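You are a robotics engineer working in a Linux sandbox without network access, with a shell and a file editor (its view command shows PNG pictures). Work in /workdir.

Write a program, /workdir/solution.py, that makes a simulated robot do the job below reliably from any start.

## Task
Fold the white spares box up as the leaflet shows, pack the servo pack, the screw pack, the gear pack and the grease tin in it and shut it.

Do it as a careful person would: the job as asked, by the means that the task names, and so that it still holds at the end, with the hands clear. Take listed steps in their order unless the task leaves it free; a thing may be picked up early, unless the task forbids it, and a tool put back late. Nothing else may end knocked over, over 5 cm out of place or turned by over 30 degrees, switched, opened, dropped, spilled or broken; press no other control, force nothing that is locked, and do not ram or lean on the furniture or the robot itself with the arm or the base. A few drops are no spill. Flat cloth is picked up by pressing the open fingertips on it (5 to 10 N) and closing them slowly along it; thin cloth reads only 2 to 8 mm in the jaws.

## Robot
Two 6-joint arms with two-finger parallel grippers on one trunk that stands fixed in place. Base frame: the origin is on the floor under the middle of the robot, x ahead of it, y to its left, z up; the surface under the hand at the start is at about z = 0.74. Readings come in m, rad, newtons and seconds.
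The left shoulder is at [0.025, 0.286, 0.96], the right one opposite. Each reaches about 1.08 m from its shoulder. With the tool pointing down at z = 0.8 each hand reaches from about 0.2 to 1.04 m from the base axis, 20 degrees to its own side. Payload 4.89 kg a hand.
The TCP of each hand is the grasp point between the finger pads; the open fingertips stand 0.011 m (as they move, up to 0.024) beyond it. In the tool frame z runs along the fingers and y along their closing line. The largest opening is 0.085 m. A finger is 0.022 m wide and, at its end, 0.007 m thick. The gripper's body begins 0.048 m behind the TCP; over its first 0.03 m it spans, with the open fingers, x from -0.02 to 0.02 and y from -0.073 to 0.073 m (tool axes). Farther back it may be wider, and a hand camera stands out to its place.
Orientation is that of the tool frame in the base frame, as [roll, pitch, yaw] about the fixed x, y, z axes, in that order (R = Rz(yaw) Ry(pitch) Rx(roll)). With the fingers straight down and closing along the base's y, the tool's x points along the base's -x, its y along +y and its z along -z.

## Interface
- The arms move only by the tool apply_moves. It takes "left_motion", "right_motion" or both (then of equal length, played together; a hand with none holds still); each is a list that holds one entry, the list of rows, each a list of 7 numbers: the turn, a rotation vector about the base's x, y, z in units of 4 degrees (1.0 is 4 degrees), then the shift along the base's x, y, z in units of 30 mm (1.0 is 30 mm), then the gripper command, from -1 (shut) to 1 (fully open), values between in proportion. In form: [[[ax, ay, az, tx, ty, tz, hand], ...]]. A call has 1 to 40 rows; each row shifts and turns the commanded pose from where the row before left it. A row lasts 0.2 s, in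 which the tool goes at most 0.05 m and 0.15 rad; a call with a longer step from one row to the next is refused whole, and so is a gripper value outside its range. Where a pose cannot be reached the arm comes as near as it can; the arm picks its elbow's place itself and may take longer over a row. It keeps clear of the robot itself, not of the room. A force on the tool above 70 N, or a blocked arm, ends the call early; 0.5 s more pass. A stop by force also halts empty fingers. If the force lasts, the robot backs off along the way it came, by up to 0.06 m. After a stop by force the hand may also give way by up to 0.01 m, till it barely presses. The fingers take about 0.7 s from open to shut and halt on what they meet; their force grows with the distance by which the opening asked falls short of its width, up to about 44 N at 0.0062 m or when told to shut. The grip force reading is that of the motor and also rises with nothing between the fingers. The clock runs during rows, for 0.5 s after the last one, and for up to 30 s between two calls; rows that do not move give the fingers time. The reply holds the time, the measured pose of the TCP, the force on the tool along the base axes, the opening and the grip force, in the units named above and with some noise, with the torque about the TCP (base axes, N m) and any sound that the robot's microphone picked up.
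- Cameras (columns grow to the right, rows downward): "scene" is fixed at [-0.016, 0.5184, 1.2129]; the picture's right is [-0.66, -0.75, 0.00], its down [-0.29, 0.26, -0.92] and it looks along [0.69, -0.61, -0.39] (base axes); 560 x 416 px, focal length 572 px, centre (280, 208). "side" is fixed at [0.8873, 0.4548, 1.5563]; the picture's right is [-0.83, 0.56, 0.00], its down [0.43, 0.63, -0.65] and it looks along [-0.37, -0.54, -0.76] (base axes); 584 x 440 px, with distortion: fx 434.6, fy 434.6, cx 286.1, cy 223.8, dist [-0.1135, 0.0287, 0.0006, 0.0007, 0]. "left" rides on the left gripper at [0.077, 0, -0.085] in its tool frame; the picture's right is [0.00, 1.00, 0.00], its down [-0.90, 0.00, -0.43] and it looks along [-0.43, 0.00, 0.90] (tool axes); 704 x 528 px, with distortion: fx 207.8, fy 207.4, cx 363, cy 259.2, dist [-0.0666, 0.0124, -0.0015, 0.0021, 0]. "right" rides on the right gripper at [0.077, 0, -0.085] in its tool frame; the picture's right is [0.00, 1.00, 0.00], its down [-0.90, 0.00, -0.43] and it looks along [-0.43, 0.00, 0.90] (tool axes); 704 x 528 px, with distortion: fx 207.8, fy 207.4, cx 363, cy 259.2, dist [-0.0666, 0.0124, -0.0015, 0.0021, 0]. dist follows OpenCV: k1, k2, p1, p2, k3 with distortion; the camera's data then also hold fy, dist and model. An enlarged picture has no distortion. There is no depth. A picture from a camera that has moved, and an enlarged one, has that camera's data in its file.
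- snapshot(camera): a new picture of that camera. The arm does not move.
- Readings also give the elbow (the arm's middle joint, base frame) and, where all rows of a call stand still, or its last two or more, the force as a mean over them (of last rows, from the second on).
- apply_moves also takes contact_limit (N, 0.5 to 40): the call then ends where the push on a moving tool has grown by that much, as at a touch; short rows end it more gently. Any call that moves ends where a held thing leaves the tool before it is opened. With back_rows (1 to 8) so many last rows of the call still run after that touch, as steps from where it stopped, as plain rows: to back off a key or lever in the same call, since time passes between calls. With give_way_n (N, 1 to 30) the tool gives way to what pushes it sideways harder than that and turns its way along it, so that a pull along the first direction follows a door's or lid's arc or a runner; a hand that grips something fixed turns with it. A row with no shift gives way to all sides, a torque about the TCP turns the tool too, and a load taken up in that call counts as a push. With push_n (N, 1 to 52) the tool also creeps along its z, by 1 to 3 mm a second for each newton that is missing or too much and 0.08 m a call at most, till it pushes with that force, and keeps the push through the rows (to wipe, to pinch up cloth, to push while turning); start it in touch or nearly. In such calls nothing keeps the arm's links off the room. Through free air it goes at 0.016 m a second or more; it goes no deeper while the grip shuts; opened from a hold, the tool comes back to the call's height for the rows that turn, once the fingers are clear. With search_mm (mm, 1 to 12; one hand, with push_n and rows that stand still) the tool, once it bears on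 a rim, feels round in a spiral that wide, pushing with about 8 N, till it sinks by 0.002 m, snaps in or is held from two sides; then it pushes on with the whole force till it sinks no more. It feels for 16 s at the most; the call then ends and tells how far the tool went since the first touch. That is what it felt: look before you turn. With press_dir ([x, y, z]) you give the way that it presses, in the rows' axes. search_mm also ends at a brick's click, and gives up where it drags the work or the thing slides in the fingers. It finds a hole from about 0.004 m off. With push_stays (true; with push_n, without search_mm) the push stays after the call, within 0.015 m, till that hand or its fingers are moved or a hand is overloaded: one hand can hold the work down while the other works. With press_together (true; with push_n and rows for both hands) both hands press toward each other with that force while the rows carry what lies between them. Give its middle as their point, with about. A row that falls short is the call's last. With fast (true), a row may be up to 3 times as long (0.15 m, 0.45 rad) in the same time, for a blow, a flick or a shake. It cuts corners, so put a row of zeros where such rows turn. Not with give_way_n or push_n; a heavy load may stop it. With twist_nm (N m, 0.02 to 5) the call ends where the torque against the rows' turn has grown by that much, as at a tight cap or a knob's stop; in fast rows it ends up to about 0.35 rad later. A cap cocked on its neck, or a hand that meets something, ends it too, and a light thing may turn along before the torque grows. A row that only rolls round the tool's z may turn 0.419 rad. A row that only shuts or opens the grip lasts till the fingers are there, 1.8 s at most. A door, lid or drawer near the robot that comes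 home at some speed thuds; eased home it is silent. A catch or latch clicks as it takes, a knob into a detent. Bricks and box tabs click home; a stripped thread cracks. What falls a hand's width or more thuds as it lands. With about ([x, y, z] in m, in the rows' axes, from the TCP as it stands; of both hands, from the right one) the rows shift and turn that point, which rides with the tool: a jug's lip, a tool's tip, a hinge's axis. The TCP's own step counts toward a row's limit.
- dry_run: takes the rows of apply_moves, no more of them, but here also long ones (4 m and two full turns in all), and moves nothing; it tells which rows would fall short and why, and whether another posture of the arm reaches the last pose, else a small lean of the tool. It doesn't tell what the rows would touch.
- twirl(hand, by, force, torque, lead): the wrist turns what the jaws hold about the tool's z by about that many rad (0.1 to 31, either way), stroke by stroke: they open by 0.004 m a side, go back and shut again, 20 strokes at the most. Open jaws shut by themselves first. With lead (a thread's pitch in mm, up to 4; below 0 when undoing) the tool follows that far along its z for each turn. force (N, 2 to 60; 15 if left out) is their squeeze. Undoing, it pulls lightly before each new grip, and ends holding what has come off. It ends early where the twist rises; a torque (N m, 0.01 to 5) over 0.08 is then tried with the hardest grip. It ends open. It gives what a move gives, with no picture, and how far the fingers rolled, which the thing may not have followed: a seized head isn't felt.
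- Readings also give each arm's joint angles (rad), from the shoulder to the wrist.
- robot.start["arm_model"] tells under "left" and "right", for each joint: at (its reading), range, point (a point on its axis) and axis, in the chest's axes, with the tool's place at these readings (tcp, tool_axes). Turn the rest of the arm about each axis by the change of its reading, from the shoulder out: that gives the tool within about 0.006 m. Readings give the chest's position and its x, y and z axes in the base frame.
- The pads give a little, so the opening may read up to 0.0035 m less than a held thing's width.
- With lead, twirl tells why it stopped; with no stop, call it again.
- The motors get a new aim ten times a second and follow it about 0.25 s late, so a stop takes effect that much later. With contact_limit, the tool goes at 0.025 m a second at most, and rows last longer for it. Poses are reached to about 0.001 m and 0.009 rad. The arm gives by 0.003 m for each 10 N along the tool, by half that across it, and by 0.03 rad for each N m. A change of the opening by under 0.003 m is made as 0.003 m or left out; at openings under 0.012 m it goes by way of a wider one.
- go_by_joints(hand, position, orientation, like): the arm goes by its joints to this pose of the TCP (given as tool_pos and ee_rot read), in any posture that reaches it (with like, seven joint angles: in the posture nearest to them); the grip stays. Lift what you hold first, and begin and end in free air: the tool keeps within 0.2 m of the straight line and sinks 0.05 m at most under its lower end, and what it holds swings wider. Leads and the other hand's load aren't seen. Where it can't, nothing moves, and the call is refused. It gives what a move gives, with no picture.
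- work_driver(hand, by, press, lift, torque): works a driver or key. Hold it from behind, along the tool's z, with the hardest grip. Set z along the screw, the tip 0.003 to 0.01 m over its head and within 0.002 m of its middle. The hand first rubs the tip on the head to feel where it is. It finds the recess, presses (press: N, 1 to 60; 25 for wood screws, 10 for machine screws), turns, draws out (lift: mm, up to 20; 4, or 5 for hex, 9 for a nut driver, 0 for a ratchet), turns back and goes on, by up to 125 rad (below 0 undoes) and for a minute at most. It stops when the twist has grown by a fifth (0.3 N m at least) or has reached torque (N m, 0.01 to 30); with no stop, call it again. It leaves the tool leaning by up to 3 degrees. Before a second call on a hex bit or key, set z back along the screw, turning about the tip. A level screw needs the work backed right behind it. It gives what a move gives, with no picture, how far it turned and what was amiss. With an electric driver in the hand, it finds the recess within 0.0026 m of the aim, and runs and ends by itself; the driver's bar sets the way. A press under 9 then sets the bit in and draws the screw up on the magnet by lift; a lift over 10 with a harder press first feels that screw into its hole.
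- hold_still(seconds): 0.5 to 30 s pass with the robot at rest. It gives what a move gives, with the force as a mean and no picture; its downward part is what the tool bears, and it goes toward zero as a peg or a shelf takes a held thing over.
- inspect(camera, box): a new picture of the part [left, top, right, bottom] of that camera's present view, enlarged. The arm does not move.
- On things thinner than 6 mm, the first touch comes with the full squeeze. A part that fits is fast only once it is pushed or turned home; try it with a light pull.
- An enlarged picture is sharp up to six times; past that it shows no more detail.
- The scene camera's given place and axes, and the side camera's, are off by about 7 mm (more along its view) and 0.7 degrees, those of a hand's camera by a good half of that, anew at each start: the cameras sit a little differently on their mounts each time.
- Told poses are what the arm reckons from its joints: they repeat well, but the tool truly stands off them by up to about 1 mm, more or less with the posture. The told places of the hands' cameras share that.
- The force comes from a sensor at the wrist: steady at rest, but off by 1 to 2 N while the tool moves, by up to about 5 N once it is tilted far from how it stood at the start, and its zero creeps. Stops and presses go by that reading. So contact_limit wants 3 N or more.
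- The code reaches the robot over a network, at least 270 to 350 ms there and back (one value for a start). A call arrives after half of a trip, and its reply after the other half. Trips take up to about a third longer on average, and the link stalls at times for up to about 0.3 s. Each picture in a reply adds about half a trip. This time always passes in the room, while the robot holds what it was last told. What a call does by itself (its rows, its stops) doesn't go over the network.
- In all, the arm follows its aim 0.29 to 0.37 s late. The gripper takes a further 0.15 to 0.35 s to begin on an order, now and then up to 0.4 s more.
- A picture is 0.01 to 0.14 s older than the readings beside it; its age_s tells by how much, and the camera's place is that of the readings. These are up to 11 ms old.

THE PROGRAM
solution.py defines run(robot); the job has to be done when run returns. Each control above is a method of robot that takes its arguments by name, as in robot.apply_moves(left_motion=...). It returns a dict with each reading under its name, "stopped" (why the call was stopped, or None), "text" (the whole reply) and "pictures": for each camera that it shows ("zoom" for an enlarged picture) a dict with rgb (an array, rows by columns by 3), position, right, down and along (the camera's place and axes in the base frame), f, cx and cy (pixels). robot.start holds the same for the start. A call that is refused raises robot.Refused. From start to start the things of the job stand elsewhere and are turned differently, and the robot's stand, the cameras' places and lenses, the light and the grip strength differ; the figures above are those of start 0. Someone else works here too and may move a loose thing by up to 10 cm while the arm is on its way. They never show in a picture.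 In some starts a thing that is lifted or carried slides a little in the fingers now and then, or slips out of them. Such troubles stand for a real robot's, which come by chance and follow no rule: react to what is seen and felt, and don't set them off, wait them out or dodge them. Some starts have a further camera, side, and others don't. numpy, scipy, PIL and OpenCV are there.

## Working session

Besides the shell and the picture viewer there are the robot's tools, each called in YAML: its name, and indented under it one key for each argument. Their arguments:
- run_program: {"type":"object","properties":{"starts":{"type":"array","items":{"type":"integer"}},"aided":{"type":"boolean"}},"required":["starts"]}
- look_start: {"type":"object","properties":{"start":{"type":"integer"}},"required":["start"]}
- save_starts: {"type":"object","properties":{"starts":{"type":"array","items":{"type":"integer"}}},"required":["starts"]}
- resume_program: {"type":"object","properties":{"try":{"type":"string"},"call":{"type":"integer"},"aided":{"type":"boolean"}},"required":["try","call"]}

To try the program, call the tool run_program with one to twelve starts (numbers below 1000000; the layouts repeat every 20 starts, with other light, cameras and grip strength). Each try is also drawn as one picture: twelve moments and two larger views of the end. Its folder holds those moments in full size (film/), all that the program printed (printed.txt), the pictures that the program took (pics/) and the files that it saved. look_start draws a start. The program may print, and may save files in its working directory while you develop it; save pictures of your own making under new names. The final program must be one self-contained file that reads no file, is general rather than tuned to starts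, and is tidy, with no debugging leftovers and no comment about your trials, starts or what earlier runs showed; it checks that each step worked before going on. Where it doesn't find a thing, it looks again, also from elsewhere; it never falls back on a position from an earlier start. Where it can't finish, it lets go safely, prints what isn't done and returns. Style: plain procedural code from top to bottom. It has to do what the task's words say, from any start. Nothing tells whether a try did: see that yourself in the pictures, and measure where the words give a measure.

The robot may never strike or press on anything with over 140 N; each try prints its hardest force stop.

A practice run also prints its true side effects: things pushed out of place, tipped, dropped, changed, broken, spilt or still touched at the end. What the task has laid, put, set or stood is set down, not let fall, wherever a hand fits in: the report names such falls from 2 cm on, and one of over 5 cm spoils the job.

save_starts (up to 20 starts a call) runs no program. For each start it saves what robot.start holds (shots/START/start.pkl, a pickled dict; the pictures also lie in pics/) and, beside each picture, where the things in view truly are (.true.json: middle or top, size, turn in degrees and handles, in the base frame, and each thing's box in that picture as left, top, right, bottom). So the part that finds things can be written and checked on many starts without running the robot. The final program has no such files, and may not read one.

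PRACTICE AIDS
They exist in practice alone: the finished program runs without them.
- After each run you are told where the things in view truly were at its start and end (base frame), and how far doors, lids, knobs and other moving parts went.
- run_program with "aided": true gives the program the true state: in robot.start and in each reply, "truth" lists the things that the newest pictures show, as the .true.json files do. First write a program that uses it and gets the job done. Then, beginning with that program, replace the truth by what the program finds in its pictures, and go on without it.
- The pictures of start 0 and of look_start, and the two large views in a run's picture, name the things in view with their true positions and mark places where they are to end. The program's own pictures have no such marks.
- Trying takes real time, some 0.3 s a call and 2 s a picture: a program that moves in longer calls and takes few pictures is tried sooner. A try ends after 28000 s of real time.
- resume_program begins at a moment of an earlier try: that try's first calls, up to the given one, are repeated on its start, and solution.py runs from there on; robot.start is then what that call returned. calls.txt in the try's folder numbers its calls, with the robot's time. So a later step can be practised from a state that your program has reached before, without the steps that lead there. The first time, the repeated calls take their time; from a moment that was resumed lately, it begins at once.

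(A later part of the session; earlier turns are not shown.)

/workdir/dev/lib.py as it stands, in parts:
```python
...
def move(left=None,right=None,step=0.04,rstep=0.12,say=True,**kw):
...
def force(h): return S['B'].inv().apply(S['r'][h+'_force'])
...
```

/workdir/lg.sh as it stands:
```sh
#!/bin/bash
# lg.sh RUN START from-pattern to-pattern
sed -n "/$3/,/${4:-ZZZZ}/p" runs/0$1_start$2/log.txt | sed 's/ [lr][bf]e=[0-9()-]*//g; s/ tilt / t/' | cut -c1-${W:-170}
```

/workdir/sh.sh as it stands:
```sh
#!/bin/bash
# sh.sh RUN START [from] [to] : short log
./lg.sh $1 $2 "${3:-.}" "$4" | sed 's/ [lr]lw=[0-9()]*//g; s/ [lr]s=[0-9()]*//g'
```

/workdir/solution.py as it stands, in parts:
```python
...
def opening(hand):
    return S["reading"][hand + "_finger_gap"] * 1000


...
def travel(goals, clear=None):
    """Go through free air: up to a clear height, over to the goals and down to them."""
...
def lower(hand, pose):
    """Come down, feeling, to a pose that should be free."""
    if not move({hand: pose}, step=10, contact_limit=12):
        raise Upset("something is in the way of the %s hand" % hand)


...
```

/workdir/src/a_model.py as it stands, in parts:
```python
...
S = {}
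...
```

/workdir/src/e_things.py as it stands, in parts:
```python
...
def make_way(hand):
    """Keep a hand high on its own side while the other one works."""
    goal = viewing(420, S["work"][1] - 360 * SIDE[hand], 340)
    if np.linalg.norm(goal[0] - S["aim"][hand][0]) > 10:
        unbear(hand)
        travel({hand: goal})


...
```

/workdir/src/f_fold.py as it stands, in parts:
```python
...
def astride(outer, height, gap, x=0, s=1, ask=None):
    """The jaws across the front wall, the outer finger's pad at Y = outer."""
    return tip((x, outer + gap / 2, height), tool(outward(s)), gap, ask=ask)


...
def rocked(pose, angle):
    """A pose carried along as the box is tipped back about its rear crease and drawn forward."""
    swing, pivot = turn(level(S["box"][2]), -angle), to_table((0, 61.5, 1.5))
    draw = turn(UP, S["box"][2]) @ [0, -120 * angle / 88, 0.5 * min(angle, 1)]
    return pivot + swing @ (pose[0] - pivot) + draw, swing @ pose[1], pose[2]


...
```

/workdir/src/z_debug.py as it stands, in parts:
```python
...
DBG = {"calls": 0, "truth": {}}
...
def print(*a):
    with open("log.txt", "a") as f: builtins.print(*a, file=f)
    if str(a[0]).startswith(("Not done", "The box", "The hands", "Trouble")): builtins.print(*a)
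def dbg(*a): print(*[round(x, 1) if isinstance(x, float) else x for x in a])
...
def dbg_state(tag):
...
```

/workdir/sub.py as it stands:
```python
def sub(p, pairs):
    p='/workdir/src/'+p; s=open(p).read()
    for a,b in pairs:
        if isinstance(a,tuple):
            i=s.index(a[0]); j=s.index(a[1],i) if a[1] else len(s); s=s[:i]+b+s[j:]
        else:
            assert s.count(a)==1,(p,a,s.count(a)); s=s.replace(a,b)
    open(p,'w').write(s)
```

```bash
cd /workdir; cat src/d_look.py src/z_debug.py; ./sh.sh 51 16 "stage 12" "stage 13"
```

```text
# ---------------------------------------------------------------- looking

def rest(*hands):
    """Lift the hands to where their cameras see the whole box."""
    unbear(*hands)
    x, y, _ = S["box"]
    travel({hand: viewing(min(x + 20, 600), np.clip(y, -100, 140) - 135 * SIDE[hand], 275) for hand in hands})


def look(expected=None):
    """Measure the box's place, and the folds given with their expected, least and greatest angle."""
    expected = expected or {}
    box, folds = S["box"], {**S["folds"], **{name: angles[0] for name, angles in expected.items()}}
    rest(*HANDS)
    for again in (False, True):
        pictures = overview(min(box[0], 580), box[1]) if again else take(*HANDS)
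        for radius in (0, 250):
            S["box"], S["folds"] = box, dict(folds)
            if radius:
                search_box(pictures, box[2] + np.arange(-92, 93, 4), radius)
            fit_box(pictures)
            for name, (_, low, high) in expected.items():
                search_fold(pictures, name, low, high)
            seen = fit_box(pictures, list(expected))
            dbg_look(seen, radius)  #D
            if seen > 0.45:
                follow_things(pictures, box)
                return
    S["box"], S["folds"] = box, folds
    raise Failed("the box is not seen where it should be")


def follow_things(pictures, box_before):
    """Things in the box have gone along with it; those on the table may have been moved by someone."""
    for name, place in S["things"].items():
        x, y, _ = to_box([*place[:2], 0], box_before)
        if floor_under(place, box_before):
            S["things"][name] = np.array([*to_table((x, y, 0))[:2], place[2] + S["box"][2] - box_before[2]])
        else:
            score, found = match_thing(name, pictures, place, 130, 0.0)
            if score > 0.3 and np.hypot(*(found - place)[:2]) > 12:
                dbg("  MOVED", name, place, found, score)  #D
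                S["things"][name] = found


def floor_under(place, box=None):
    """The height of what a thing lies on: the table, or the floor of the box once its walls stand."""
    x, y, _ = to_box([*place[:2], 0], box)
    return 3.0 if abs(x) < 80 and abs(y) < 60 and S["folds"]["front wall"] > 45 else 0.0


def confirm_box(camera):
    """Make sure that the box has stayed where it was seen."""
    if S["unmoved"]:
        return
    before = S["box"]
    seen = fit_box(take(camera))
    shift, S["box"] = S["box"] - before, before
    dbg("  confirm %.2f" % seen, shift)  #D
    if seen < 0.2 or np.hypot(*shift[:2]) > 6 or abs(shift[2]) > 4:
        raise Upset("the box has been moved")


def overview(x=500, y=0):
    """Pictures of the whole table from high above it and from the fixed camera."""
    unbear(*HANDS)
    goals = {}
    for hand in HANDS:
        position, axes, _ = viewing(x, y - 190 * SIDE[hand], 500)
        goals[hand] = (position, turn(level(90), 8) @ axes, 0.0)
    travel(goals, 250)
    return take("left", "right", "scene")


def calibrate(pictures):
    """Find how the cameras sit on their mounts, from the blank as seen from several sides."""
    x, y, _ = S["work"]
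    travel({hand: viewing(x + 60, y - 75 * SIDE[hand], 270, 100 * SIDE[hand]) for hand in HANDS})
    pictures = pictures + take(*HANDS)
    travel({hand: viewing(x, y - 150 * SIDE[hand], 240, -140 * SIDE[hand]) for hand in HANDS})
    pictures += take(*HANDS)
    for _ in range(2):
        seen = fit_box(pictures, [name for name in PANELS if S["folds"][name] != 0], calibrate=True)
    dbg_look(seen, False); dbg("mounts", *(S["mounts"][c] for c in HANDS))  #D
    if seen < 0.5:
        raise Failed("the blank's outline is not seen clearly")


def find_things(names, pictures):
    """Note where these things lie; those that are not seen are looked for from other places."""
    for view in ((500, 0), (580, 90), (440, -90), None):
        for name in names:
            S["things"][name] = find_thing(name, pictures, (650, 50), 500)
        names = [name for name in names if S["things"][name] is None]
        if not names:
            return
        if view:
            pictures = overview(*view)
    raise Failed("not found: " + ", ".join(names))


def far_room(points):
    """Least distance of points from the table's sides where the leaflet or the next table may be."""
    return room(points)[..., S["table"][0][:, 0] > -0.3].min()


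def working_place():
    """Where the blank lies best for both arms, its lid away from the robot and clear of the leaflet."""
    places = [(x, y, -90.0) for x in range(470, 600, 3) for y in range(-80, 120, 5)]
    places.sort(key=lambda p: np.hypot(p[0] - 528, (p[1] - 40) / 2))
    for place in places:
        floor = to_table([(x, y, 0) for x in (-100, 100) for y in (-85, 85)], place)
        hands = to_table([(x, y, 0) for x, y in ((-240, 183), (-60, 315), (60, 315), (240, 183))], place)
        if room(floor).min() >= 0 and far_room(hands) >= 0 and far_room(to_table((0, 49, 0), place)) >= 245:
            return np.array(place)
    return None


def survey():
    """Find the blank, the table and the things, and choose the place to work at."""
    if "STATE" in globals(): return  #D
    for view in ((500, 0), (580, 90), (440, -90)):
        pictures = overview(*view)
        S["box"] = np.array([600.0, 50.0, 0.0])
        search_box(pictures, range(-180, 180, 4), 500)
        if fit_box(pictures, calibrate=True) > 0.5:
            find_table(pictures)
            S["work"] = working_place()
            if S["work"] is not None:
                calibrate(pictures)
                find_things(list(THINGS), pictures)
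                dbg("work", S["work"], S["table"][1]); dbg_things()  #D
                return
    raise Failed("the flat blank, or room to fold it, is not found")


import pickle, base64, zlib, time
np.set_printoptions(precision=1, suppress=True, linewidth=200)
DBG = {"calls": 0, "truth": {}}
STOP = globals().get("STOP", 99)
SHORT = {"front wall": "fw", "wall top": "wt", "inner wall": "iw", "back wall": "bw", "lid": "lid", "flap": "flap"}
for s, n in ((-1, "l"), (1, "r")):
    SHORT["side", s] = n + "s"; SHORT["wing", s] = n + "lw"; SHORT["ear", s, 1] = n + "be"; SHORT["ear", s, -1] = n + "fe"
import builtins
def print(*a):
    with open("log.txt", "a") as f: builtins.print(*a, file=f)
    if str(a[0]).startswith(("Not done", "The box", "The hands", "Trouble")): builtins.print(*a)
def dbg(*a): print(*[round(x, 1) if isinstance(x, float) else x for x in a])
class Spy:
    def __init__(self, robot): self.robot = robot; self.Refused = robot.Refused; self.start = robot.start
    def __getattr__(self, name):
        def call(**kw):
            DBG["calls"] += 1
            r = getattr(self.robot, name)(**kw)
            for t in r.get("truth") or []: DBG["truth"][t["name"].replace("white spares box ", "")] = t
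            return r
        return call
def dbg_reply(r):
    extra = [l for l in r["text"].split("\n") if "joints allow" not in l and not l.startswith(("left_", "right_", "chest", "time_s", "truth", "stopped in", "stops so far"))]
    if extra: print("  >> #%d" % DBG["calls"], " | ".join(extra)[:250])
def true_folds():
    return {"".join(w[0] for w in k.split()) if k not in ("lid", "lid flap") else k.split()[-1]: t["now"] for k, t in DBG["truth"].items() if "now" in t}
def true_box():
    T = DBG["truth"]; t = T.get("white spares box")
    if not t: return None
    A = [(0, 0)]; Q = [t["centre"][:2]]
    for k, p in {"left side": (-81.5, 0), "right side": (81.5, 0), "front wall": (0, -61.5), "back wall": (0, 61.5)}.items():
        if k in T: A.append(p); Q.append(T[k]["pivot"][:2])
    if "inside" in T: A.append((0, 1.5)); Q.append(T["inside"]["top"][:2])
    A = np.array(A); Q = np.array(Q) * 1000; best = None
    for y in np.arange(t["yaw"] - .5, t["yaw"] + .51, .05):
        c, s = cs(y); d = Q - A @ np.array([[c, s], [-s, c]]); e = d.var(0).sum() + (y - t["yaw"]) ** 2 * 0.2
        if best is None or e < best[0]: best = (e, np.r_[d.mean(0), y])
    return best[1]
def dbg_look(seen, searching):
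    T = true_folds(); b = true_box()
    e = "" if b is None else "err %s" % np.r_[to_box([*b[:2], 0])[:2], wrap(b[2] - S["box"][2])]
    print("#%d look" % DBG["calls"], S["box"], "%.2f" % seen, "searched" if searching else "", e,
          " ".join("%s=%.0f%s" % (SHORT[k], v, "(%.0f)" % T[SHORT[k]] if SHORT[k] in T else "") for k, v in S["folds"].items() if v != 0))
    DBG["truth"] = {}
def dbg_state(tag):
    if not globals().get("SNAP", True): return
    DBG["truth"] = {}
    cam = "side" if "side" in DBG.get("cams", {}) and tag in ("over", "27", "squeezed", "click") else "scene"
    pic = DBG["cams"][cam]; P = to_table((0, 0, 40)) / 1000 + [0, 0, .74]; d = P - pic["position"]; z = d @ pic["along"]
    u, v, s = pic["cx"] + pic["f"] * (d @ pic["right"]) / z, pic["cy"] + pic["f"] * (d @ pic["down"]) / z, 0.17 * pic["f"] / z
    h, w = pic["shape"]
    S["robot"].inspect(camera=cam, box=[int(max(0, u - s)), int(max(0, v - .75 * s)), int(min(w, u + s)), int(min(h, v + .75 * s))])
    T = true_folds(); b = true_box()
    e = "" if b is None else "box %s tilt %s" % (np.r_[to_box([*b[:2], 0])[:2], wrap(b[2] - S["box"][2])], DBG["truth"]["white spares box"].get("tilt"))
    print("#%d" % DBG["calls"], tag, e, " ".join("%s=%.0f" % kv for kv in sorted(T.items()) if abs(kv[1]) > 1))
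    DBG["truth"] = {}
def dbg_thing(name, place, *more):
    t = DBG["truth"].get(name)
    e = "" if t is None or place is None else "err %s" % np.r_[np.array(t["centre"][:2]) * 1000 - place[:2], (t["yaw"] - place[2] + 90) % 180 - 90]
    print("#%d  thing" % DBG["calls"], name, place, "%.2f" % S.get("score", 0), e, *more)
def dbg_things():
    for n, p in S["things"].items(): dbg_thing(n, p)
def dbg_save(k):
    pickle.dump((k, {a: b for a, b in S.items() if a not in ("robot", "reading", "miss", "edges")}, DBG), open("state_%02d_%03d.pkl" % (k, DBG["calls"]), "wb"))
def dbg_stage(step, *a):
    k = CUR["k"] = CUR["k"] + 1
    if k < CUR["first"]: return True
    if k == CUR["first"] and "TEST" in globals() and TEST(): CUR["first"] = 99; return True
    if k <= STOP: dbg_save(k)
    if k >= STOP: return True
    print("== stage", k, step.__name__, *a, "call", DBG["calls"], "t", S["reading"]["time_s"])
CUR = {"k": -1, "first": 0}
def dbg_resume():
    S["robot"] = Spy(S["robot"])
    if "STATE" not in globals():
        DBG["cams"] = {c: {**{k: v for k, v in p.items() if k != "rgb"}, "shape": p["rgb"].shape[:2]} for c, p in S["robot"].start["pictures"].items()}
        return
    CUR["first"], state, d = pickle.loads(zlib.decompress(base64.b64decode(STATE))); S.update(state); DBG.update(d)
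== stage 12 fold_back_wall call 203 t 586.2
bear [ 2.1  2.4 31.1]
  clicks 2
#217 click box [ 2.3 -0.7 -0.2] t0 bw=6 fw=90 iw=87 wt=94
#222 look [525.7  46.7 -90.8] 0.72  err [1.1 0.2 0.1] fw=90(90) wt=83(92) iw=97(87) bw=6(6) lid=7(7) flap=48(46)
bear [-1.1  1.1 33.8]
  clicks 2
#236 click box [1.4 0.9 0.3] t0 bw=34 fw=90 iw=91 wt=88
#241 look [526.   45.4 -91.1] 0.64  err [0.6 0.9 0.3] fw=91(89) wt=83(88) iw=97(91) bw=33(34) lid=6(6) flap=48(46)
== stage 13 pack servo pack call 241 t 692.6
```

```bash
cd /workdir; ls runs/051_start16 | head -50; sed -n 200,222p runs/051_start16/calls.txt | cut -c1-400
```

```text
calls.txt
film
film.png
log.txt
pics
printed.txt
solution.py
state_00_010.pkl
state_01_040.pkl
state_02_049.pkl
state_03_072.pkl
state_04_079.pkl
state_05_094.pkl
state_06_109.pkl
state_07_115.pkl
state_08_156.pkl
state_09_159.pkl
state_10_174.pkl
state_11_189.pkl
state_12_203.pkl
state_13_241.pkl
state_14_254.pkl
state_15_267.pkl
state_16_280.pkl
state_17_293.pkl
200 580.7 s apply_moves
201 586.2 s apply_moves
202 586.5 s snapshot
203 587.1 s snapshot
204 590.9 s apply_moves
205 595.1 s apply_moves
206 599.1 s apply_moves
207 601.5 s apply_moves
208 610.4 s apply_moves
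209 614.0 s apply_moves
210 615.2 s apply_moves
211 619.6 s apply_moves
212 621.0 s apply_moves
213 623.2 s apply_moves
214 624.3 s apply_moves
215 626.3 s apply_moves
216 628.8 s apply_moves
217 629.2 s inspect
218 631.3 s apply_moves
219 634.4 s apply_moves
220 639.1 s apply_moves
221 639.5 s snapshot
222 640.0 s snapshot
```

```bash
cd /workdir; cat src/e_things.py
```

```text
# ---------------------------------------------------------------- moving the things

def block(x0, x1, y0, y1, frame):
    return to_table([(x0, y0, 0), (x1, y0, 0), (x1, y1, 0), (x0, y1, 0)], frame)


def hull(polygons):
    return cv2.convexHull(np.concatenate(polygons)[:, :2].astype(np.float32))[:, 0].astype(float)


def apart(a, others):
    """The gap between a convex polygon and the nearest of some others; below 0 they overlap."""
    gaps = [np.inf]
    for b in others:
        sides = np.concatenate([p[:, :2] - np.roll(p[:, :2], 1, axis=0) for p in (a, b)])
        normals = sides[:, ::-1] * [1, -1] / np.linalg.norm(sides, axis=1, keepdims=True)
        p, q = a[:, :2] @ normals.T, b[:, :2] @ normals.T
        gaps.append(max((p.min(0) - q.max(0)).max(), (q.min(0) - p.max(0)).max()))
    return min(gaps)


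def other_things(name):
    return [thing_outline(other, place) for other, place in S["things"].items() if other != name]


def walls():
    """The standing walls as seen from above, widened by the room that a finger's joint takes."""
    if S["folds"]["front wall"] < 45:
        return [block(66 * s, 125 * s, -118, 118, S["box"]) for s in (-1, 1) if S["folds"]["side", s] > 20]
    return [block(*limits, S["box"]) for limits in ((-97, -68, -70, 230), (68, 97, -70, 230), (-85, 85, -72, -48), (-85, 85, 50, 230))]


def raised_lid():
    """What stands higher than the walls, as seen from above."""
    points = np.concatenate(card_faces(S["box"], S["folds"]))
    high = points[points[:, 2] > 62]
    return [hull([high])] if len(high) else []


# A grasp is the hand, the azimuth of its camera in the thing's own frame, and its lean.

def span(name, grasp):
    return THINGS[name][0 if grasp[1] % 180 else 1]


def grasp_pose(name, grasp, place, height, spare):
    """The pose with the fingertips at that height and the jaws that much wider than the thing."""
    return tip((0, 0, height + 0.2 * grasp[2]), tool(grasp[1], grasp[2]), span(name, grasp) + max(0, spare),
               ask=span(name, grasp) + spare, frame=place)


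def hand_outline(grasp, place):
    """The gripper's body and its camera as seen from above."""
    return block(-25, 105, -76, 76, (place[0], place[1], place[2] + grasp[1]))


def grasp_fits(name, grasp, place, spare):
    """Whether the arm reaches the thing there, with room for the jaws, the hand and its camera."""
    half = (span(name, grasp) + spare) / 2 + 9
    jaws = block(-12, 12, -half, half, (place[0], place[1], place[2] + grasp[1]))
    return (apart(jaws, other_things(name)) > 3 and apart(jaws, walls()) > 0 and apart(hand_outline(grasp, place), raised_lid()) > 0
            and far_room(to_table(100 * level(grasp[1]), place)) > -10
            and ease(grasp[0], [grasp_pose(name, grasp, place, z, spare) for z in (7, 100)]) > 0)


def choose_grasp(name, lengthwise):
    """The easiest grasp for a thing where it lies, and how much wider than it the jaws may open."""
    length, width = THINGS[name][:2]
    place = S["things"][name]
    hands = sorted(HANDS, key=lambda hand: SIDE[hand] * (place[1] - S["work"][1]))
    for lean in (0,) if lengthwise else (0, 20, 35):
        for spare in (22, 10):
            for hand in hands:
                if length == width:
                    options = [((place[0], place[1], 90 + t), 90) for t in (0, 30, -30, 60, -60, 90, -90)]
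                else:
                    options = [(place, camera) for camera in ((90, -90) if lengthwise else (90, -90, 0, 180))]
                    options.sort(key=lambda option: abs(wrap(place[2] + option[1] - 180)))
                for frame, camera in options:
                    if grasp_fits(name, (hand, camera, lean), frame, spare):
                        S["things"][name] = np.array(frame)
                        return (hand, camera, lean), spare
    return None, None


def pick(name, lengthwise):
    """Look at the thing from just above and take it. Returns the grasp, or None if there is none."""
    for _ in range(6):
        grasp, spare = choose_grasp(name, lengthwise)
        if grasp is None:
            return None
        hand, planned = grasp[0], S["things"][name]
        floor = floor_under(planned)
        make_way(OTHER[hand])
        travel({hand: grasp_pose(name, grasp, planned, 100, spare)})
        place = find_thing(name, take(hand), planned, 120, floor)
        dbg_thing(name, place, grasp, spare)  #D
        if place is None:
            find_things([name], overview())
            continue
        twist = (place[2] - planned[2] + 90) % 180 - 90 if THINGS[name][0] > THINGS[name][1] else 0
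        S["things"][name] = place = np.array([place[0], place[1], planned[2] + twist])
        if np.hypot(*(place - planned)[:2]) > 12 or abs(twist) > 20 or not grasp_fits(name, grasp, place, spare - 4):
            continue
        move({hand: grasp_pose(name, grasp, place, floor + (60 if floor else 35), spare)})
        if move({hand: grasp_pose(name, grasp, place, floor + 7, spare)}, step=5, contact_limit=10):
            move({hand: [grasp_pose(name, grasp, place, floor + 7, -9)] * 4})
            dbg("  gripped", opening(hand))  #D
            if abs(opening(hand) - span(name, grasp)) < 4.5:
                return grasp
            move({hand: [grasp_pose(name, grasp, place, floor + 7, spare)] * 3})
    raise Failed("the %s could not be picked up" % name)


def route(name, grasp, start, goal):
    """The poses that carry a thing low over the table, round the raised lid and over the walls."""
    ways = [[place[:2]] for place in (start, goal)]
    if apart(hull([block(-110, 110, -110, 110, (*place[:2], 0)) for place in (start, goal)]), raised_lid()) < 0:
        for way in ways:
            x, y, _ = to_box([*way[0], 0])
            lane = max(abs(x), 200) * (np.sign(x) if abs(x) > 100 else SIDE[grasp[0]])
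            if y > 55:
                way += [to_table((lane, y, 0))[:2], to_table((lane, 0, 0))[:2]]
    corners = np.array(ways[0] + ways[1][::-1])
    along = np.r_[0, np.cumsum(np.linalg.norm(np.diff(corners, axis=0), axis=1) + 1)]
    spin = spin_between(grasp[0], *(grasp_pose(name, grasp, place, 36, -9) for place in (start, goal)))
    poses = []
    for k in np.linspace(0, 1, 3 + int(along[-1] / 22)):
        place = (*(np.interp(k * along[-1], along, c) for c in corners.T), start[2] + k * spin)
        height = np.interp(min(apart(thing_outline(name, place), walls()), 99), [35, 70], [73, 36])
        poses.append(grasp_pose(name, grasp, place, height, -9))
    return poses


def carry(name, grasp, place):
    """Carry the held thing to a place and set it down, or else back. Tells whether it lies there now."""
    hand, origin = grasp[0], S["things"][name]
    S["carrying"] = hand
    for start, goal in ((origin, place), (place, origin)):
        held = move({hand: route(name, grasp, start, goal)}, step=25, carrying=True) and opening(hand) > span(name, grasp) - 5
        if not held:
            break
        settle(hand)
        down = grasp_pose(name, grasp, goal, floor_under(goal) + 7, -9)
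        move({hand: down}, step=5, carrying=True, contact_limit=8)
        held = opening(hand) > span(name, grasp) - 5
        if not held or S["aim"][hand][0][2] - down[0][2] < 13:
            break
    S["carrying"] = None
    dbg("  carried", name, goal, held, opening(hand))  #D
    parted = asking(S["aim"][hand], span(name, grasp) + 7)
    move({hand: [parted] * 3 + [raised(parted, 115 - parted[0][2])]})
    found = find_thing(name, take(hand), goal, 24, floor_under(goal)) if held else None
    dbg_thing(name, found)  #D
    if found is None:
        find_things([name], overview())
    else:
        S["things"][name] = found
    return found is not None and goal is place


def make_way(hand):
    """Keep a hand high on its own side while the other one works."""
    goal = viewing(420, S["work"][1] - 360 * SIDE[hand], 340)
    if np.linalg.norm(goal[0] - S["aim"][hand][0]) > 10:
        unbear(hand)
        travel({hand: goal})


def set_aside(name, zones):
    """Put a thing down at the nearest free spot outside the zones."""
    for _ in range(3):
        grasp = pick(name, lengthwise=False)
        if grasp is None:
            raise Failed("the %s cannot be reached" % name)
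        here = S["things"][name]
        spots = [np.array([x, y, 180.0 - grasp[1]]) for x in range(280, 900, 10) for y in range(-450, 500, 10)]
        spots.sort(key=lambda spot: np.hypot(*(spot - here)[:2]))
        for spot in spots:
            shape = thing_outline(name, spot)
            if (room(shape).min() > 20 and far_room(spot) > 60 and apart(shape, zones) > 18 and apart(shape, other_things(name)) > 28
                    and grasp_fits(name, grasp, spot, 10) and any(grasp_fits(name, (grasp[0], c, 0), spot, 26) for c in (90, -90))):
                break
        else:
            raise Failed("there is no free spot for the " + name)
        if carry(name, grasp, spot):
            return
    raise Failed("the %s could not be set aside" % name)


def clear_zones(zones, margin):
    """Set aside every thing that lies in the zones or within a margin of them."""
    for done in range(8):
        names = [name for name, place in S["things"].items() if apart(thing_outline(name, place), zones) < margin]
        if not names:
            return look() if done else None
        names.sort(key=lambda name: choose_grasp(name, False)[0] is None)
        set_aside(names[0], zones)
    raise Failed("the things could not be cleared out of the way")


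def work_zones(place):
    """What the blank, and the fingers at its edges, take up at a place."""
    return [hull(outline(place)), block(-174, 174, -16, 16, place), block(-162, 162, 167, 199, place),
            block(-135, 135, -135, 135, place), block(-90, 90, -205, 280, place), block(14, 46, 270, 310, place)]


def in_box(name):
    corners = to_box(thing_outline(name, S["things"][name]))
    return abs(corners[:, 0]).max() < 70 and -43 < corners[:, 1].min() and corners[:, 1].max() < 52


def place_in_box(name, grasp):
    """The thing's own place in the box, or the nearest one that is free."""
    _, width, _, _, own = THINGS[name]
    spots = [(own[0] + i, own[1] + k) for i in range(-80, 81, 2) for k in range(-60, 61, 2)]
    for x, y in sorted(spots, key=lambda spot: np.hypot(spot[0] - own[0], spot[1] - own[1])):
        place = np.array([*to_table((x, y, 0))[:2], S["box"][2] - 90 - grasp[1]])
        if (abs(x) < 50 and -41 < y - width / 2 and y + width / 2 < 47
                and apart(thing_outline(name, place), other_things(name)) > 3 and grasp_fits(name, grasp, place, 4)):
            return place
    return None


def pack(name):
    """Set a thing down in the box, clear of where the lid's wings and flap come."""
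    for _ in range(6):
        grasp = pick(name, lengthwise=True)
        if grasp is None and in_box(name):
            return
        if grasp is None:
            set_aside(name, work_zones(S["box"]))
            continue
        place = place_in_box(name, grasp)
        placed = carry(name, grasp, S["things"][name] if place is None else place)
        if place is None:
            raise Failed("there is no room in the box for the " + name)
        lies = S["things"][name]
        look()
        S["things"][name] = lies
        if placed and in_box(name):
            return
    raise Failed("the %s is not in the box" % name)
```

```bash
cd /workdir; python - <<'E'
from sub import sub
sub('z_debug.py',[('''    if extra: print("  >> #%d" % DBG["calls"], " | ".join(extra)[:250])''','''    if extra: print("  >> #%d" % DBG["calls"], " | ".join(extra)[:250])
    if r["stopped"]: print("  ## #%d" % DBG["calls"], r["stopped"][:200], "gaps %.1f %.1f" % (r["left_finger_gap"] * 1000, r["right_finger_gap"] * 1000), np.array(r["left_force"]))''')])
E
cat build.py; ./build.py stop=13 state=051_start16:12
```

```text
#!/usr/bin/env python3
# build.py [final] [state=RUN:STAGE] [stop=N] [extra=file] [snap=0]
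import sys,glob,base64,zlib,py_compile
o=dict(a.split('=') if '=' in a else (a,1) for a in sys.argv[1:])
fs=sorted(glob.glob('/workdir/src/[a-y]_*.py')); s=''.join(open(f).read() for f in fs)
if 'final' in o:
    s=''.join(l for l in s.splitlines(True) if not l.rstrip().endswith('#D'))
else:
    if 'stop' in o: s+='\nSTOP=%s\n'%o['stop']
    if 'snap' in o: s+='\nSNAP=%s\n'%o['snap']
    if 'state' in o:
        r,k=o['state'].split(':'); f=glob.glob('/workdir/runs/%s*/**/state_%02d_*.pkl'%(r,int(k)),recursive=True); assert len(f)==1,f; print(f[0])
        s+='\nSTATE=%r\n'%base64.b64encode(zlib.compress(open(f[0],'rb').read()))
    s+=open('/workdir/src/z_debug.py').read()
    if 'extra' in o: s+=open(o['extra']).read()
open('/workdir/solution.py','w').write(s); py_compile.compile('/workdir/solution.py',doraise=True); print(s.count('\n'),'lines')
/workdir/runs/051_start16/state_12_203.pkl
1616 lines
```

resume_program:
  try: "051_start16"
  call: 203
  aided: true

```text
start 16: the program ran to its end; ended at 697 s after 39 calls; force stops 0; side effects: none; picture: runs/052_start16/film.png
truly, at the start (base frame, m): white spares box middle [0.573, 0.023, 0.741], turned -58.0 degrees; servo pack middle [0.714, 0.28, 0.75], turned 173.0 degrees; white spares box inside top [0.575, 0.024, 0.743], turned -58.0 degrees; screw pack middle [0.686, -0.258, 0.748], turned -156.0 degrees; gear pack middle [0.507, 0.199, 0.748], turned -90.0 degrees; grease tin middle [0.662, -0.158, 0.748], turned -166.0 degrees; white spares box left lid wing middle [0.67, 0.194, 0.741], turned to 0.0 degrees (shut 90.0, open 0.0); white spares box right front ear middle [0.555, -0.114, 0.741], turned to -0.0 degrees (shut 90.0, open 0.0); white spares box lid flap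 middle [0.783, 0.152, 0.741], turned to 0.0 degrees (shut 90.0, open 0.0); white spares box lid middle [0.717, 0.111, 0.741], turned to -0.0 degrees (shut 90.0, open 0.0); white spares box right side middle [0.629, -0.069, 0.741], turned to -0.0 degrees (shut 90.0, open 0.0); white spares box left back ear middle [0.591, 0.159, 0.741], turned to 0.0 degrees (shut 90.0, open 0.0); white spares box wall top middle [0.474, -0.038, 0.741], turned to -0.0 degrees (shut 90.0, open 0.0); white spares box inner wall middle [0.45, -0.053, 0.741], turned to -0.0 degrees (shut 90.0, open 0.0); white spares box front wall middle [0.499, -0.023, 0.741], turned to -0.0 degrees (shut 90.0, open 0.0); white spares box back wall middle [0.648, 0.068, 0.741], turned to -0.0 degrees (shut 90.0, open 0.0)
truly, at the end (base frame, m): white spares box middle [0.525, 0.045, 0.741], turned -91.0 degrees; servo pack middle [0.714, 0.28, 0.75], turned 173.0 degrees; white spares box inside top [0.527, 0.045, 0.743], turned -91.0 degrees; screw pack middle [0.686, -0.258, 0.748], turned -156.0 degrees; gear pack middle [0.469, 0.22, 0.748], turned -89.0 degrees; grease tin middle [0.662, -0.158, 0.748], turned -166.0 degrees; white spares box right lid wing middle [0.662, -0.033, 0.823], turned to 88.6 degrees (shut 90.0, open 0.0); white spares box left lid wing middle [0.663, 0.122, 0.823], turned to 88.6 degrees (shut 90.0, open 0.0); white spares box lid flap middle [0.717, 0.044, 0.864], turned to 45.8 degrees (shut 90.0, open 0.0); white spares box right back ear middle [0.586, -0.009, 0.767], turned to 84.7 degrees (shut 90.0, open 0.0); white spares box left back ear middle [0.587, 0.098, 0.767], turned to 84.7 degrees (shut 90.0, open 0.0); white spares box lid middle [0.672, 0.044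, 0.807], turned to 6.4 degrees (shut 90.0, open 0.0); white spares box left side middle [0.526, 0.127, 0.767], turned to 89.4 degrees (shut 90.0, open 0.0); white spares box right side middle [0.525, -0.036, 0.767], turned to 89.4 degrees (shut 90.0, open 0.0); white spares box back wall middle [0.608, 0.045, 0.756], turned to 34.1 degrees (shut 90.0, open 0.0); white spares box left front ear middle [0.467, 0.098, 0.767], turned to 89.6 degrees (shut 90.0, open 0.0)
truly, parts that move: white spares box left lid wing turns from 90 (shut) to 0 (open) degrees: 0 at the start, 0 to 117.8 on the way, 88.6 at the end; white spares box right front ear turns from 90 (shut) to 0 (open) degrees: -0 at the start, -39.7 to 151.1 on the way, 89.6 at the end; white spares box lid flap turns from 90 (shut) to 0 (open) degrees: 0 at the start, 0 to 51.3 on the way, 45.8 at the end; white spares box lid turns from 90 (shut) to 0 (open) degrees: -0 at the start, -0.1 to 6.6 on the way, 6.4 at the end; white spares box right side turns from 90 (shut) to 0 (open) degrees: -0 at the start, -0 to 151.2 on the way, 89.4 at the end; white spares box left back ear turns from 90 (shut) to 0 (open) degrees: 0 at the start, -40.2 to 152.5 on the way, 84.7 at the end; white spares box wall top turns from 90 (shut) to 0 (open) degrees: -0 at the start, -0.6 to 94.1 on the way, 91 at the end; white spares box inner wall turns from 90 (shut) to 0 (open) degrees: -0 at the start, -1.3 to 109.3 on the way, 88.2 at the end
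The box is folded, packed and shut.
```

```bash
cd /workdir; cat runs/052_start16/log.txt
```

```text
== stage 12 fold_back_wall call 203 t 587.1
  >> #210 heard: click, click
bear [ 1.2  1.9 33.6]
  clicks 4
#217 click box [ 1.8 -1.4  0.1] tilt 0 bw=6 fw=90 iw=86 lbe=80 lfe=90 ls=90 rbe=82 rfe=90 rs=90 wt=94
#222 look [525.4  47.  -90.6] 0.73  err [0.8 0.1 0.4] fw=90(90) wt=83(94) iw=97(85) bw=5(6) lid=7(7) flap=48(46) ls=94(90) llw=92(89) lfe=90(90) lbe=87(80) rs=94(90) rlw=93(89) rfe=90(90) rbe=86(82)
bear [ 0.1  2.  34.9]
  clicks 4
#236 click box [1.7 0.1 0.1] tilt 0 bw=34 fw=90 iw=89 lbe=85 lfe=90 ls=89 rbe=85 rfe=90 rs=89 wt=91
#241 look [524.5  46.3 -90.9] 0.61  err [0.9 1.  0.4] fw=91(89) wt=83(91) iw=97(88) bw=34(34) lid=6(6) flap=48(46) ls=94(89) llw=92(89) lfe=90(90) lbe=87(85) rs=94(89) rlw=93(89) rfe=90(90) rbe=86(85)
#242 end box [1.  1.  0.4] tilt 0 bw=34 flap=46 lbe=85 lfe=90 lid=6 llw=89 ls=89 rbe=85 rlw=89 rs=89
The box is folded, packed and shut.
```

```bash
cd /workdir; mkdir -p dev; cat > dev/rock.py <<'E'

def TEST():
    make_way("right")
    travel({"left": astride(-73.5, 100, 30, -10, -1)})
    lower("left", astride(-73.5, 25, 30, -10, -1))
    grip = astride(-63, 25, 9, -10, -1, ask=0)
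    move({"left": [grip] * 4})
    dbg("gap", opening("left"), force("left")); dbg_state("grip")
    for lo, hi in ((0, 12), (12, 24), (24, 40), (40, 60), (60, 89)):
        move({"left": [rocked(grip, a) for a in range(lo, hi + 1, 4)]}, carrying=True)
        dbg("gap", opening("left"), force("left"), S["reading"]["left_finger_force"]); dbg_state("rock %d" % hi)
    return True
E
./build.py stop=13 state=051_start16:12 extra=dev/rock.py
```

```text
/workdir/runs/051_start16/state_12_203.pkl
1628 lines
```

resume_program:
  try: "051_start16"
  call: 203
  aided: true

```text
start 16: the program ran to its end; ended at 615 s after 16 calls; force stops 0; side effects: wb box front is still touched; wb box inner is still touched; picture: runs/053_start16/film.png
truly, at the start (base frame, m): white spares box middle [0.573, 0.023, 0.741], turned -58.0 degrees; servo pack middle [0.714, 0.28, 0.75], turned 173.0 degrees; white spares box inside top [0.575, 0.024, 0.743], turned -58.0 degrees; screw pack middle [0.686, -0.258, 0.748], turned -156.0 degrees; gear pack middle [0.507, 0.199, 0.748], turned -90.0 degrees; grease tin middle [0.662, -0.158, 0.748], turned -166.0 degrees; white spares box left lid wing middle [0.67, 0.194, 0.741], turned to 0.0 degrees (shut 90.0, open 0.0); white spares box right front ear middle [0.555, -0.114, 0.741], turned to -0.0 degrees (shut 90.0, open 0.0); white spares box lid flap middle [0.783, 0.152, 0.741], turned to 0.0 degrees (shut 90.0, open 0.0); white spares box lid middle [0.717, 0.111, 0.741], turned to -0.0 degrees (shut 90.0, open 0.0); white spares box right side middle [0.629, -0.069, 0.741], turned to -0.0 degrees (shut 90.0, open 0.0); white spares box left back ear middle [0.591, 0.159, 0.741], turned to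 0.0 degrees (shut 90.0, open 0.0); white spares box wall top middle [0.474, -0.038, 0.741], turned to -0.0 degrees (shut 90.0, open 0.0); white spares box inner wall middle [0.45, -0.053, 0.741], turned to -0.0 degrees (shut 90.0, open 0.0); white spares box front wall middle [0.499, -0.023, 0.741], turned to -0.0 degrees (shut 90.0, open 0.0); white spares box back wall middle [0.648, 0.068, 0.741], turned to -0.0 degrees (shut 90.0, open 0.0)
truly, at the end (base frame, m): white spares box middle [0.491, 0.048, 0.797], turned -89.0 degrees; servo pack middle [0.714, 0.28, 0.75], turned 173.0 degrees; white spares box inside top [0.493, 0.048, 0.796], turned -89.0 degrees; screw pack middle [0.686, -0.258, 0.748], turned -156.0 degrees; gear pack middle [0.469, 0.22, 0.748], turned -89.0 degrees; grease tin middle [0.662, -0.158, 0.748], turned -166.0 degrees; white spares box wall top middle [0.512, 0.048, 0.871], turned to 85.0 degrees (shut 90.0, open 0.0); white spares box inner wall middle [0.49, 0.048, 0.857], turned to 95.5 degrees (shut 90.0, open 0.0); white spares box front wall middle [0.487, 0.048, 0.863], turned to 90.5 degrees (shut 90.0, open 0.0); white spares box left side middle [0.513, 0.13, 0.808], turned to 88.9 degrees (shut 90.0, open 0.0); white spares box right side middle [0.515, -0.034, 0.808], turned to 89.2 degrees (shut 90.0, open 0.0); white spares box left back ear middle [0.54, 0.102, 0.755], turned to 87.5 degrees (shut 90.0, open 0.0); white spares box back wall middle [0.544, 0.048, 0.741], turned to 63.7 degrees (shut 90.0, open 0.0); white spares box right back ear middle [0.541, -0.005, 0.755], turned to 87.7 degrees (shut 90.0, open 0.0); white spares box lid middle [0.626, 0.049, 0.748], turned to 6.3 degrees (shut 90.0, open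 0.0); white spares box left lid wing middle [0.626, 0.127, 0.767], turned to 88.6 degrees (shut 90.0, open 0.0)
truly, parts that move: white spares box left lid wing turns from 90 (shut) to 0 (open) degrees: 0 at the start, 0 to 88.7 on the way, 88.6 at the end; white spares box right front ear turns from 90 (shut) to 0 (open) degrees: -0 at the start, -0 to -0 on the way, -0 at the end; white spares box lid flap turns from 90 (shut) to 0 (open) degrees: 0 at the start, 0 to 46.5 on the way, 46.5 at the end; white spares box lid turns from 90 (shut) to 0 (open) degrees: -0 at the start, -0 to 21 on the way, 6.3 at the end; white spares box right side turns from 90 (shut) to 0 (open) degrees: -0 at the start, -0 to 89.8 on the way, 89.2 at the end; white spares box left back ear turns from 90 (shut) to 0 (open) degrees: 0 at the start, 0 to 87.5 on the way, 87.5 at the end; white spares box wall top turns from 90 (shut) to 0 (open) degrees: -0 at the start, -0 to 87 on the way, 85 at the end; white spares box inner wall turns from 90 (shut) to 0 (open) degrees: -0 at the start, -0 to 95.5 on the way, 95.5 at the end
The box is folded, packed and shut.
```

```bash
cd /workdir; cat runs/053_start16/log.txt; cat mo.py; python mo.py 53 3 500
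```

```text
gap 9.7 [0.2 0.4 0.8]
#208 grip box [1.  0.5 0.3] tilt 0 fw=90 iw=94 lbe=76 lfe=90 ls=90 rbe=82 rs=90 wt=87
gap 9.7 [0.  0.  0.9] 22.1
#210 rock 12 box [  0.8 -14.   -0.1] tilt 11 bw=7 fw=90 iw=94 lbe=76 lid=4 llw=89 ls=90 rbe=82 rs=90 wt=87
gap 9.9 [ 0.2 -0.7  2.7] 22.0
#212 rock 24 box [  0.8 -23.9  -0.1] tilt 21 bw=14 fw=90 iw=94 lbe=76 lfe=90 lid=7 ls=89 rbe=82 rs=90 wt=87
gap 12.0 [-0.5 -0.2  3.8] 21.4
#214 rock 40 box [  0.8 -29.9  -0.1] tilt 32 bw=17 fw=90 iw=94 lbe=77 lid=15 llw=89 ls=89 rbe=82 rs=90 wt=87
gap 16.8 [-2.5  1.1  7.3] 22.0
#216 rock 60 box [  1.  -28.2   0.3] tilt 41 bw=21 fw=90 iw=94 lbe=79 lid=20 llw=89 ls=89 rbe=82 rs=90 wt=87
gap 18.9 [-2.  -0.2  7.6] 21.8
#218 rock 89 box [  0.8 -34.7   0.6] tilt 64 bw=64 fw=90 iw=96 lbe=88 lid=6 llw=89 ls=89 rbe=88 rs=89 wt=85
#219 end box [  0.8 -34.7   0.6] tilt 64 bw=64 fw=90 iw=96 lbe=88 lid=6 llw=89 ls=89 rbe=88 rs=89 wt=85
The box is folded, packed and shut.
import sys,glob,cv2,numpy as np
# mo.py run [cols] [width] [picture numbers...]
d=sorted(glob.glob('/workdir/runs/%03d*'%int(sys.argv[1])))[0] if sys.argv[1].isdigit() else sys.argv[1]
cols=int(sys.argv[2]) if len(sys.argv)>2 else 3; w=int(sys.argv[3]) if len(sys.argv)>3 else 480
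fs=[f for f in sorted(glob.glob(d+'/pics/*.png')) if '/000_' not in f]
if len(sys.argv)>4:
    idx=[]
    for a in sys.argv[4:]:
        if ':' in a:
            idx+=list(range(len(fs)))[slice(*[int(x) if x else None for x in a.split(':')])]
        else: idx.append(int(a))
    fs=[fs[i] for i in idx]
ims=[]
for f in fs:
    im=cv2.imread(f); im=cv2.resize(im,(w,w*3//4),interpolation=cv2.INTER_AREA)
    g=np.percentile(im,99); im=np.clip(255*(im/g)**0.75,0,255).astype(np.uint8)
    cv2.putText(im,f.split('/')[-1][:-4],(4,16),0,.5,(0,0,255),1); ims.append(im)
while len(ims)%cols: ims.append(ims[0]*0)
cv2.imwrite('/workdir/m.png',np.vstack([np.hstack(ims[i:i+cols]) for i in range(0,len(ims),cols)])); print(len(fs))
8
```

View /workdir/m.png

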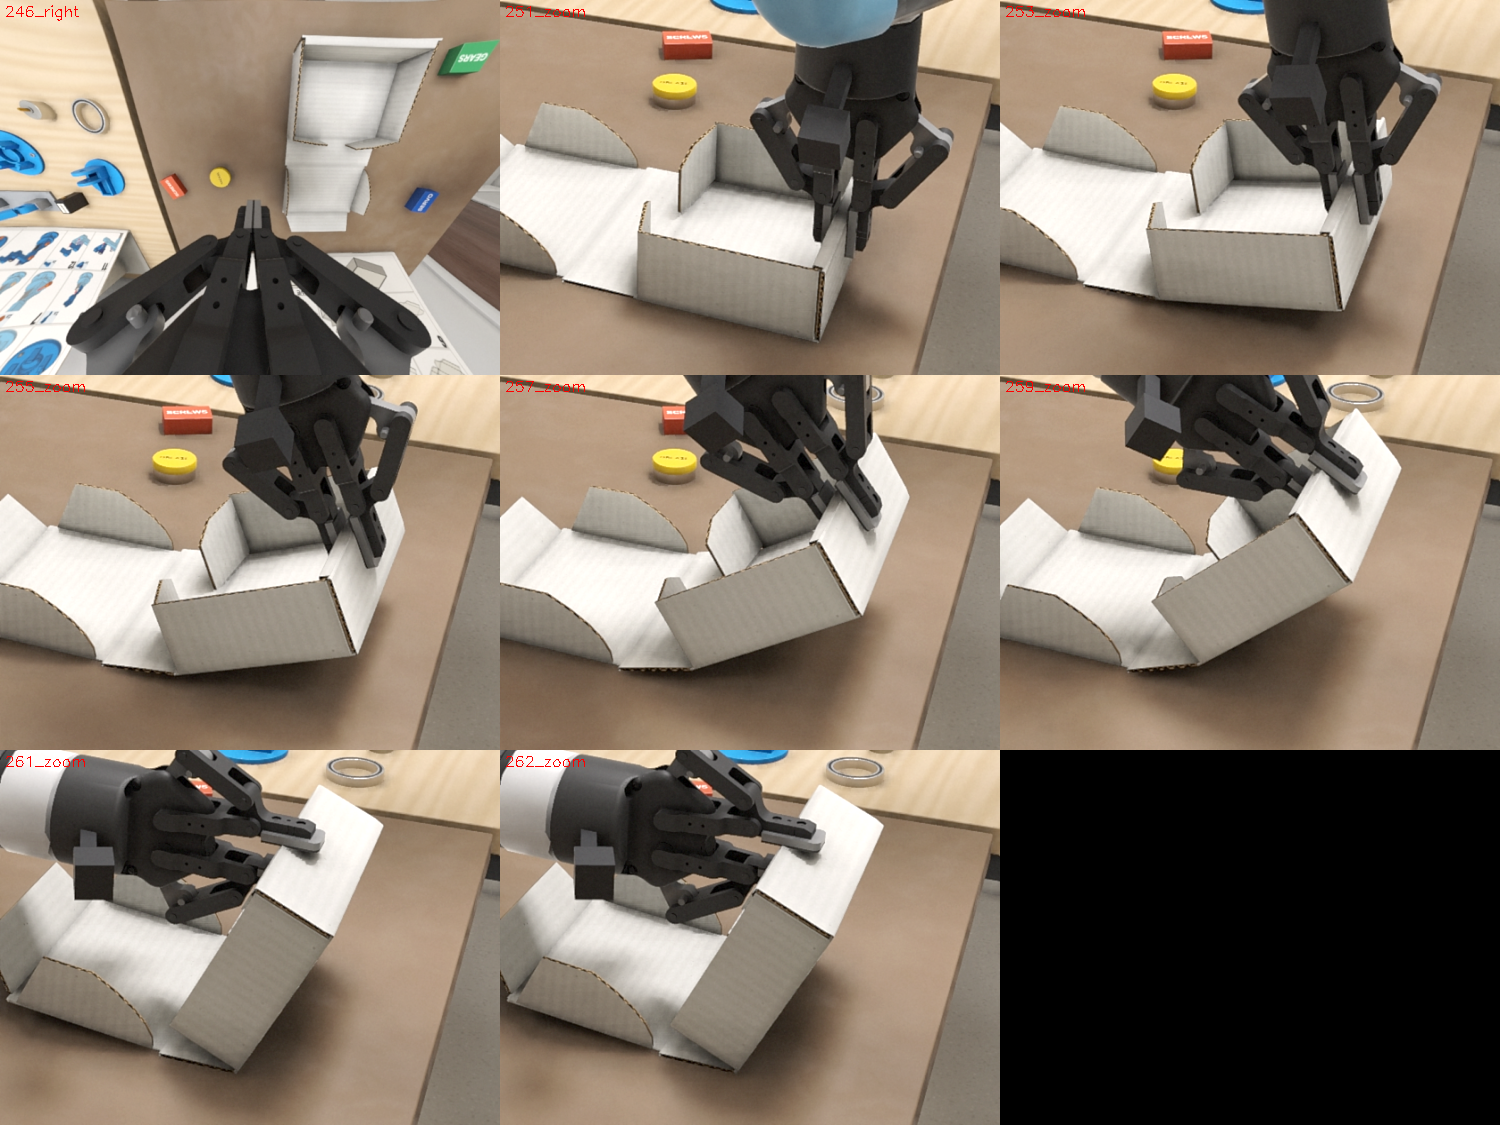

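```bash
cd /workdir; cat > dev/rock.py <<'E'

def TEST():
    make_way("right")
    Z = 12
    travel({"left": astride(-73.5, 100, 30, -10, -1)})
    lower("left", astride(-73.5, Z, 30, -10, -1))
    grip = astride(-63, Z, 9, -10, -1, ask=0)
    move({"left": [grip] * 4})
    dbg("gap", opening("left"), force("left")); dbg_state("grip")
    for lo, hi in ((0, 24), (24, 40), (40, 60), (60, 89)):
        move({"left": [rocked(grip, a) for a in range(lo, hi + 1, 4)]}, carrying=True)
        dbg("gap", opening("left"), force("left"), S["reading"]["left_finger_force"]); dbg_state("rock %d" % hi)
    return True
E
./build.py stop=13 state=051_start16:12 extra=dev/rock.py
```

```text
/workdir/runs/051_start16/state_12_203.pkl
1629 lines
```

resume_program:
  try: "051_start16"
  call: 203
  aided: true

```text
start 16: the program ran to its end; ended at 614 s after 14 calls; force stops 0; side effects: wb box front is still touched; wb box inner is still touched; picture: runs/054_start16/film.png
truly, at the start (base frame, m): white spares box middle [0.573, 0.023, 0.741], turned -58.0 degrees; servo pack middle [0.714, 0.28, 0.75], turned 173.0 degrees; white spares box inside top [0.575, 0.024, 0.743], turned -58.0 degrees; screw pack middle [0.686, -0.258, 0.748], turned -156.0 degrees; gear pack middle [0.507, 0.199, 0.748], turned -90.0 degrees; grease tin middle [0.662, -0.158, 0.748], turned -166.0 degrees; white spares box left lid wing middle [0.67, 0.194, 0.741], turned to 0.0 degrees (shut 90.0, open 0.0); white spares box right front ear middle [0.555, -0.114, 0.741], turned to -0.0 degrees (shut 90.0, open 0.0); white spares box lid flap middle [0.783, 0.152, 0.741], turned to 0.0 degrees (shut 90.0, open 0.0); white spares box lid middle [0.717, 0.111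, 0.741], turned to -0.0 degrees (shut 90.0, open 0.0); white spares box right side middle [0.629, -0.069, 0.741], turned to -0.0 degrees (shut 90.0, open 0.0); white spares box left back ear middle [0.591, 0.159, 0.741], turned to 0.0 degrees (shut 90.0, open 0.0); white spares box wall top middle [0.474, -0.038, 0.741], turned to -0.0 degrees (shut 90.0, open 0.0); white spares box inner wall middle [0.45, -0.053, 0.741], turned to -0.0 degrees (shut 90.0, open 0.0); white spares box front wall middle [0.499, -0.023, 0.741], turned to -0.0 degrees (shut 90.0, open 0.0); white spares box back wall middle [0.648, 0.068, 0.741], turned to -0.0 degrees (shut 90.0, open 0.0)
truly, at the end (base frame, m): white spares box middle [0.47, 0.048, 0.804], turned -90.0 degrees; servo pack middle [0.714, 0.28, 0.75], turned 173.0 degrees; white spares box inside top [0.472, 0.048, 0.803], turned -90.0 degrees; screw pack middle [0.686, -0.258, 0.748], turned -156.0 degrees; gear pack middle [0.469, 0.22, 0.748], turned -89.0 degrees; grease tin middle [0.662, -0.158, 0.748], turned -166.0 degrees; white spares box inner wall middle [0.493, 0.048, 0.861], turned to 94.9 degrees (shut 90.0, open 0.0); white spares box front wall middle [0.492, 0.048, 0.867], turned to 90.4 degrees (shut 90.0, open 0.0); white spares box wall top middle [0.518, 0.048, 0.865], turned to 85.6 degrees (shut 90.0, open 0.0); white spares box left side middle [0.496, 0.13, 0.806], turned to 89.0 degrees (shut 90.0, open 0.0); white spares box right side middle [0.496, -0.034, 0.806], turned to 89.4 degrees (shut 90.0, open 0.0); white spares box back wall middle [0.499, 0.048, 0.742], turned to 85.0 degrees (shut 90.0, open 0.0); white spares box left back ear middle [0.499, 0.101, 0.747], turned to 89.2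 degrees (shut 90.0, open 0.0); white spares box right back ear middle [0.499, -0.006, 0.747], turned to 89.3 degrees (shut 90.0, open 0.0); white spares box lid middle [0.581, 0.048, 0.746], turned to 5.9 degrees (shut 90.0, open 0.0); white spares box left lid wing middle [0.583, 0.125, 0.764], turned to 88.6 degrees (shut 90.0, open 0.0)
truly, parts that move: white spares box left lid wing turns from 90 (shut) to 0 (open) degrees: 0 at the start, 0 to 88.7 on the way, 88.6 at the end; white spares box right front ear turns from 90 (shut) to 0 (open) degrees: -0 at the start, -0 to -0 on the way, -0 at the end; white spares box lid flap turns from 90 (shut) to 0 (open) degrees: 0 at the start, 0 to 46.5 on the way, 46.5 at the end; white spares box lid turns from 90 (shut) to 0 (open) degrees: -0 at the start, -0 to 21.6 on the way, 5.9 at the end; white spares box right side turns from 90 (shut) to 0 (open) degrees: -0 at the start, -0 to 89.8 on the way, 89.4 at the end; white spares box left back ear turns from 90 (shut) to 0 (open) degrees: 0 at the start, 0 to 89.2 on the way, 89.2 at the end; white spares box wall top turns from 90 (shut) to 0 (open) degrees: -0 at the start, -0 to 86.9 on the way, 85.6 at the end; white spares box inner wall turns from 90 (shut) to 0 (open) degrees: -0 at the start, -0 to 94.9 on the way, 94.9 at the end
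The box is folded, packed and shut.
```

```bash
cd /workdir; cat runs/054_start16/log.txt; python mo.py 54 3 500 1:
```

```text
gap 9.7 [0.  0.2 0.5]
#208 grip box [1.3 0.5 0.3] tilt 0 fw=90 iw=94 lbe=76 lfe=90 ls=90 rbe=82 rs=90 wt=87
gap 9.7 [ 0.2 -0.1  2.6] 21.8
#210 rock 24 box [  1.5 -25.   -0.1] tilt 21 bw=14 fw=90 iw=94 lbe=76 lid=7 llw=89 ls=89 rbe=82 rs=90 wt=87
gap 12.4 [-0.2 -1.   5.3] 21.9
#212 rock 40 box [  1.5 -30.9  -0.1] tilt 32 bw=18 fw=90 iw=94 lbe=78 lfe=90 lid=15 ls=89 rbe=82 rs=90 wt=87
gap 17.9 [ 0.3 -0.9  6.3] 21.8
#214 rock 60 box [  1.5 -30.5  -0.1] tilt 44 bw=23 fw=90 iw=94 lbe=80 lid=21 llw=89 ls=89 rbe=82 rs=90 wt=87
gap 9.2 [-2.7  0.7  3. ] 21.9
#216 rock 89 box [  0.8 -55.9  -0.1] tilt 87 bw=85 fw=90 iw=95 lbe=89 lid=6 llw=89 ls=89 rbe=89 rs=89 wt=86
#217 end box [  0.8 -55.9  -0.1] tilt 87 bw=85 fw=90 iw=95 lbe=89 lid=6 llw=89 ls=89 rbe=89 rs=89 wt=86
The box is folded, packed and shut.
6
```

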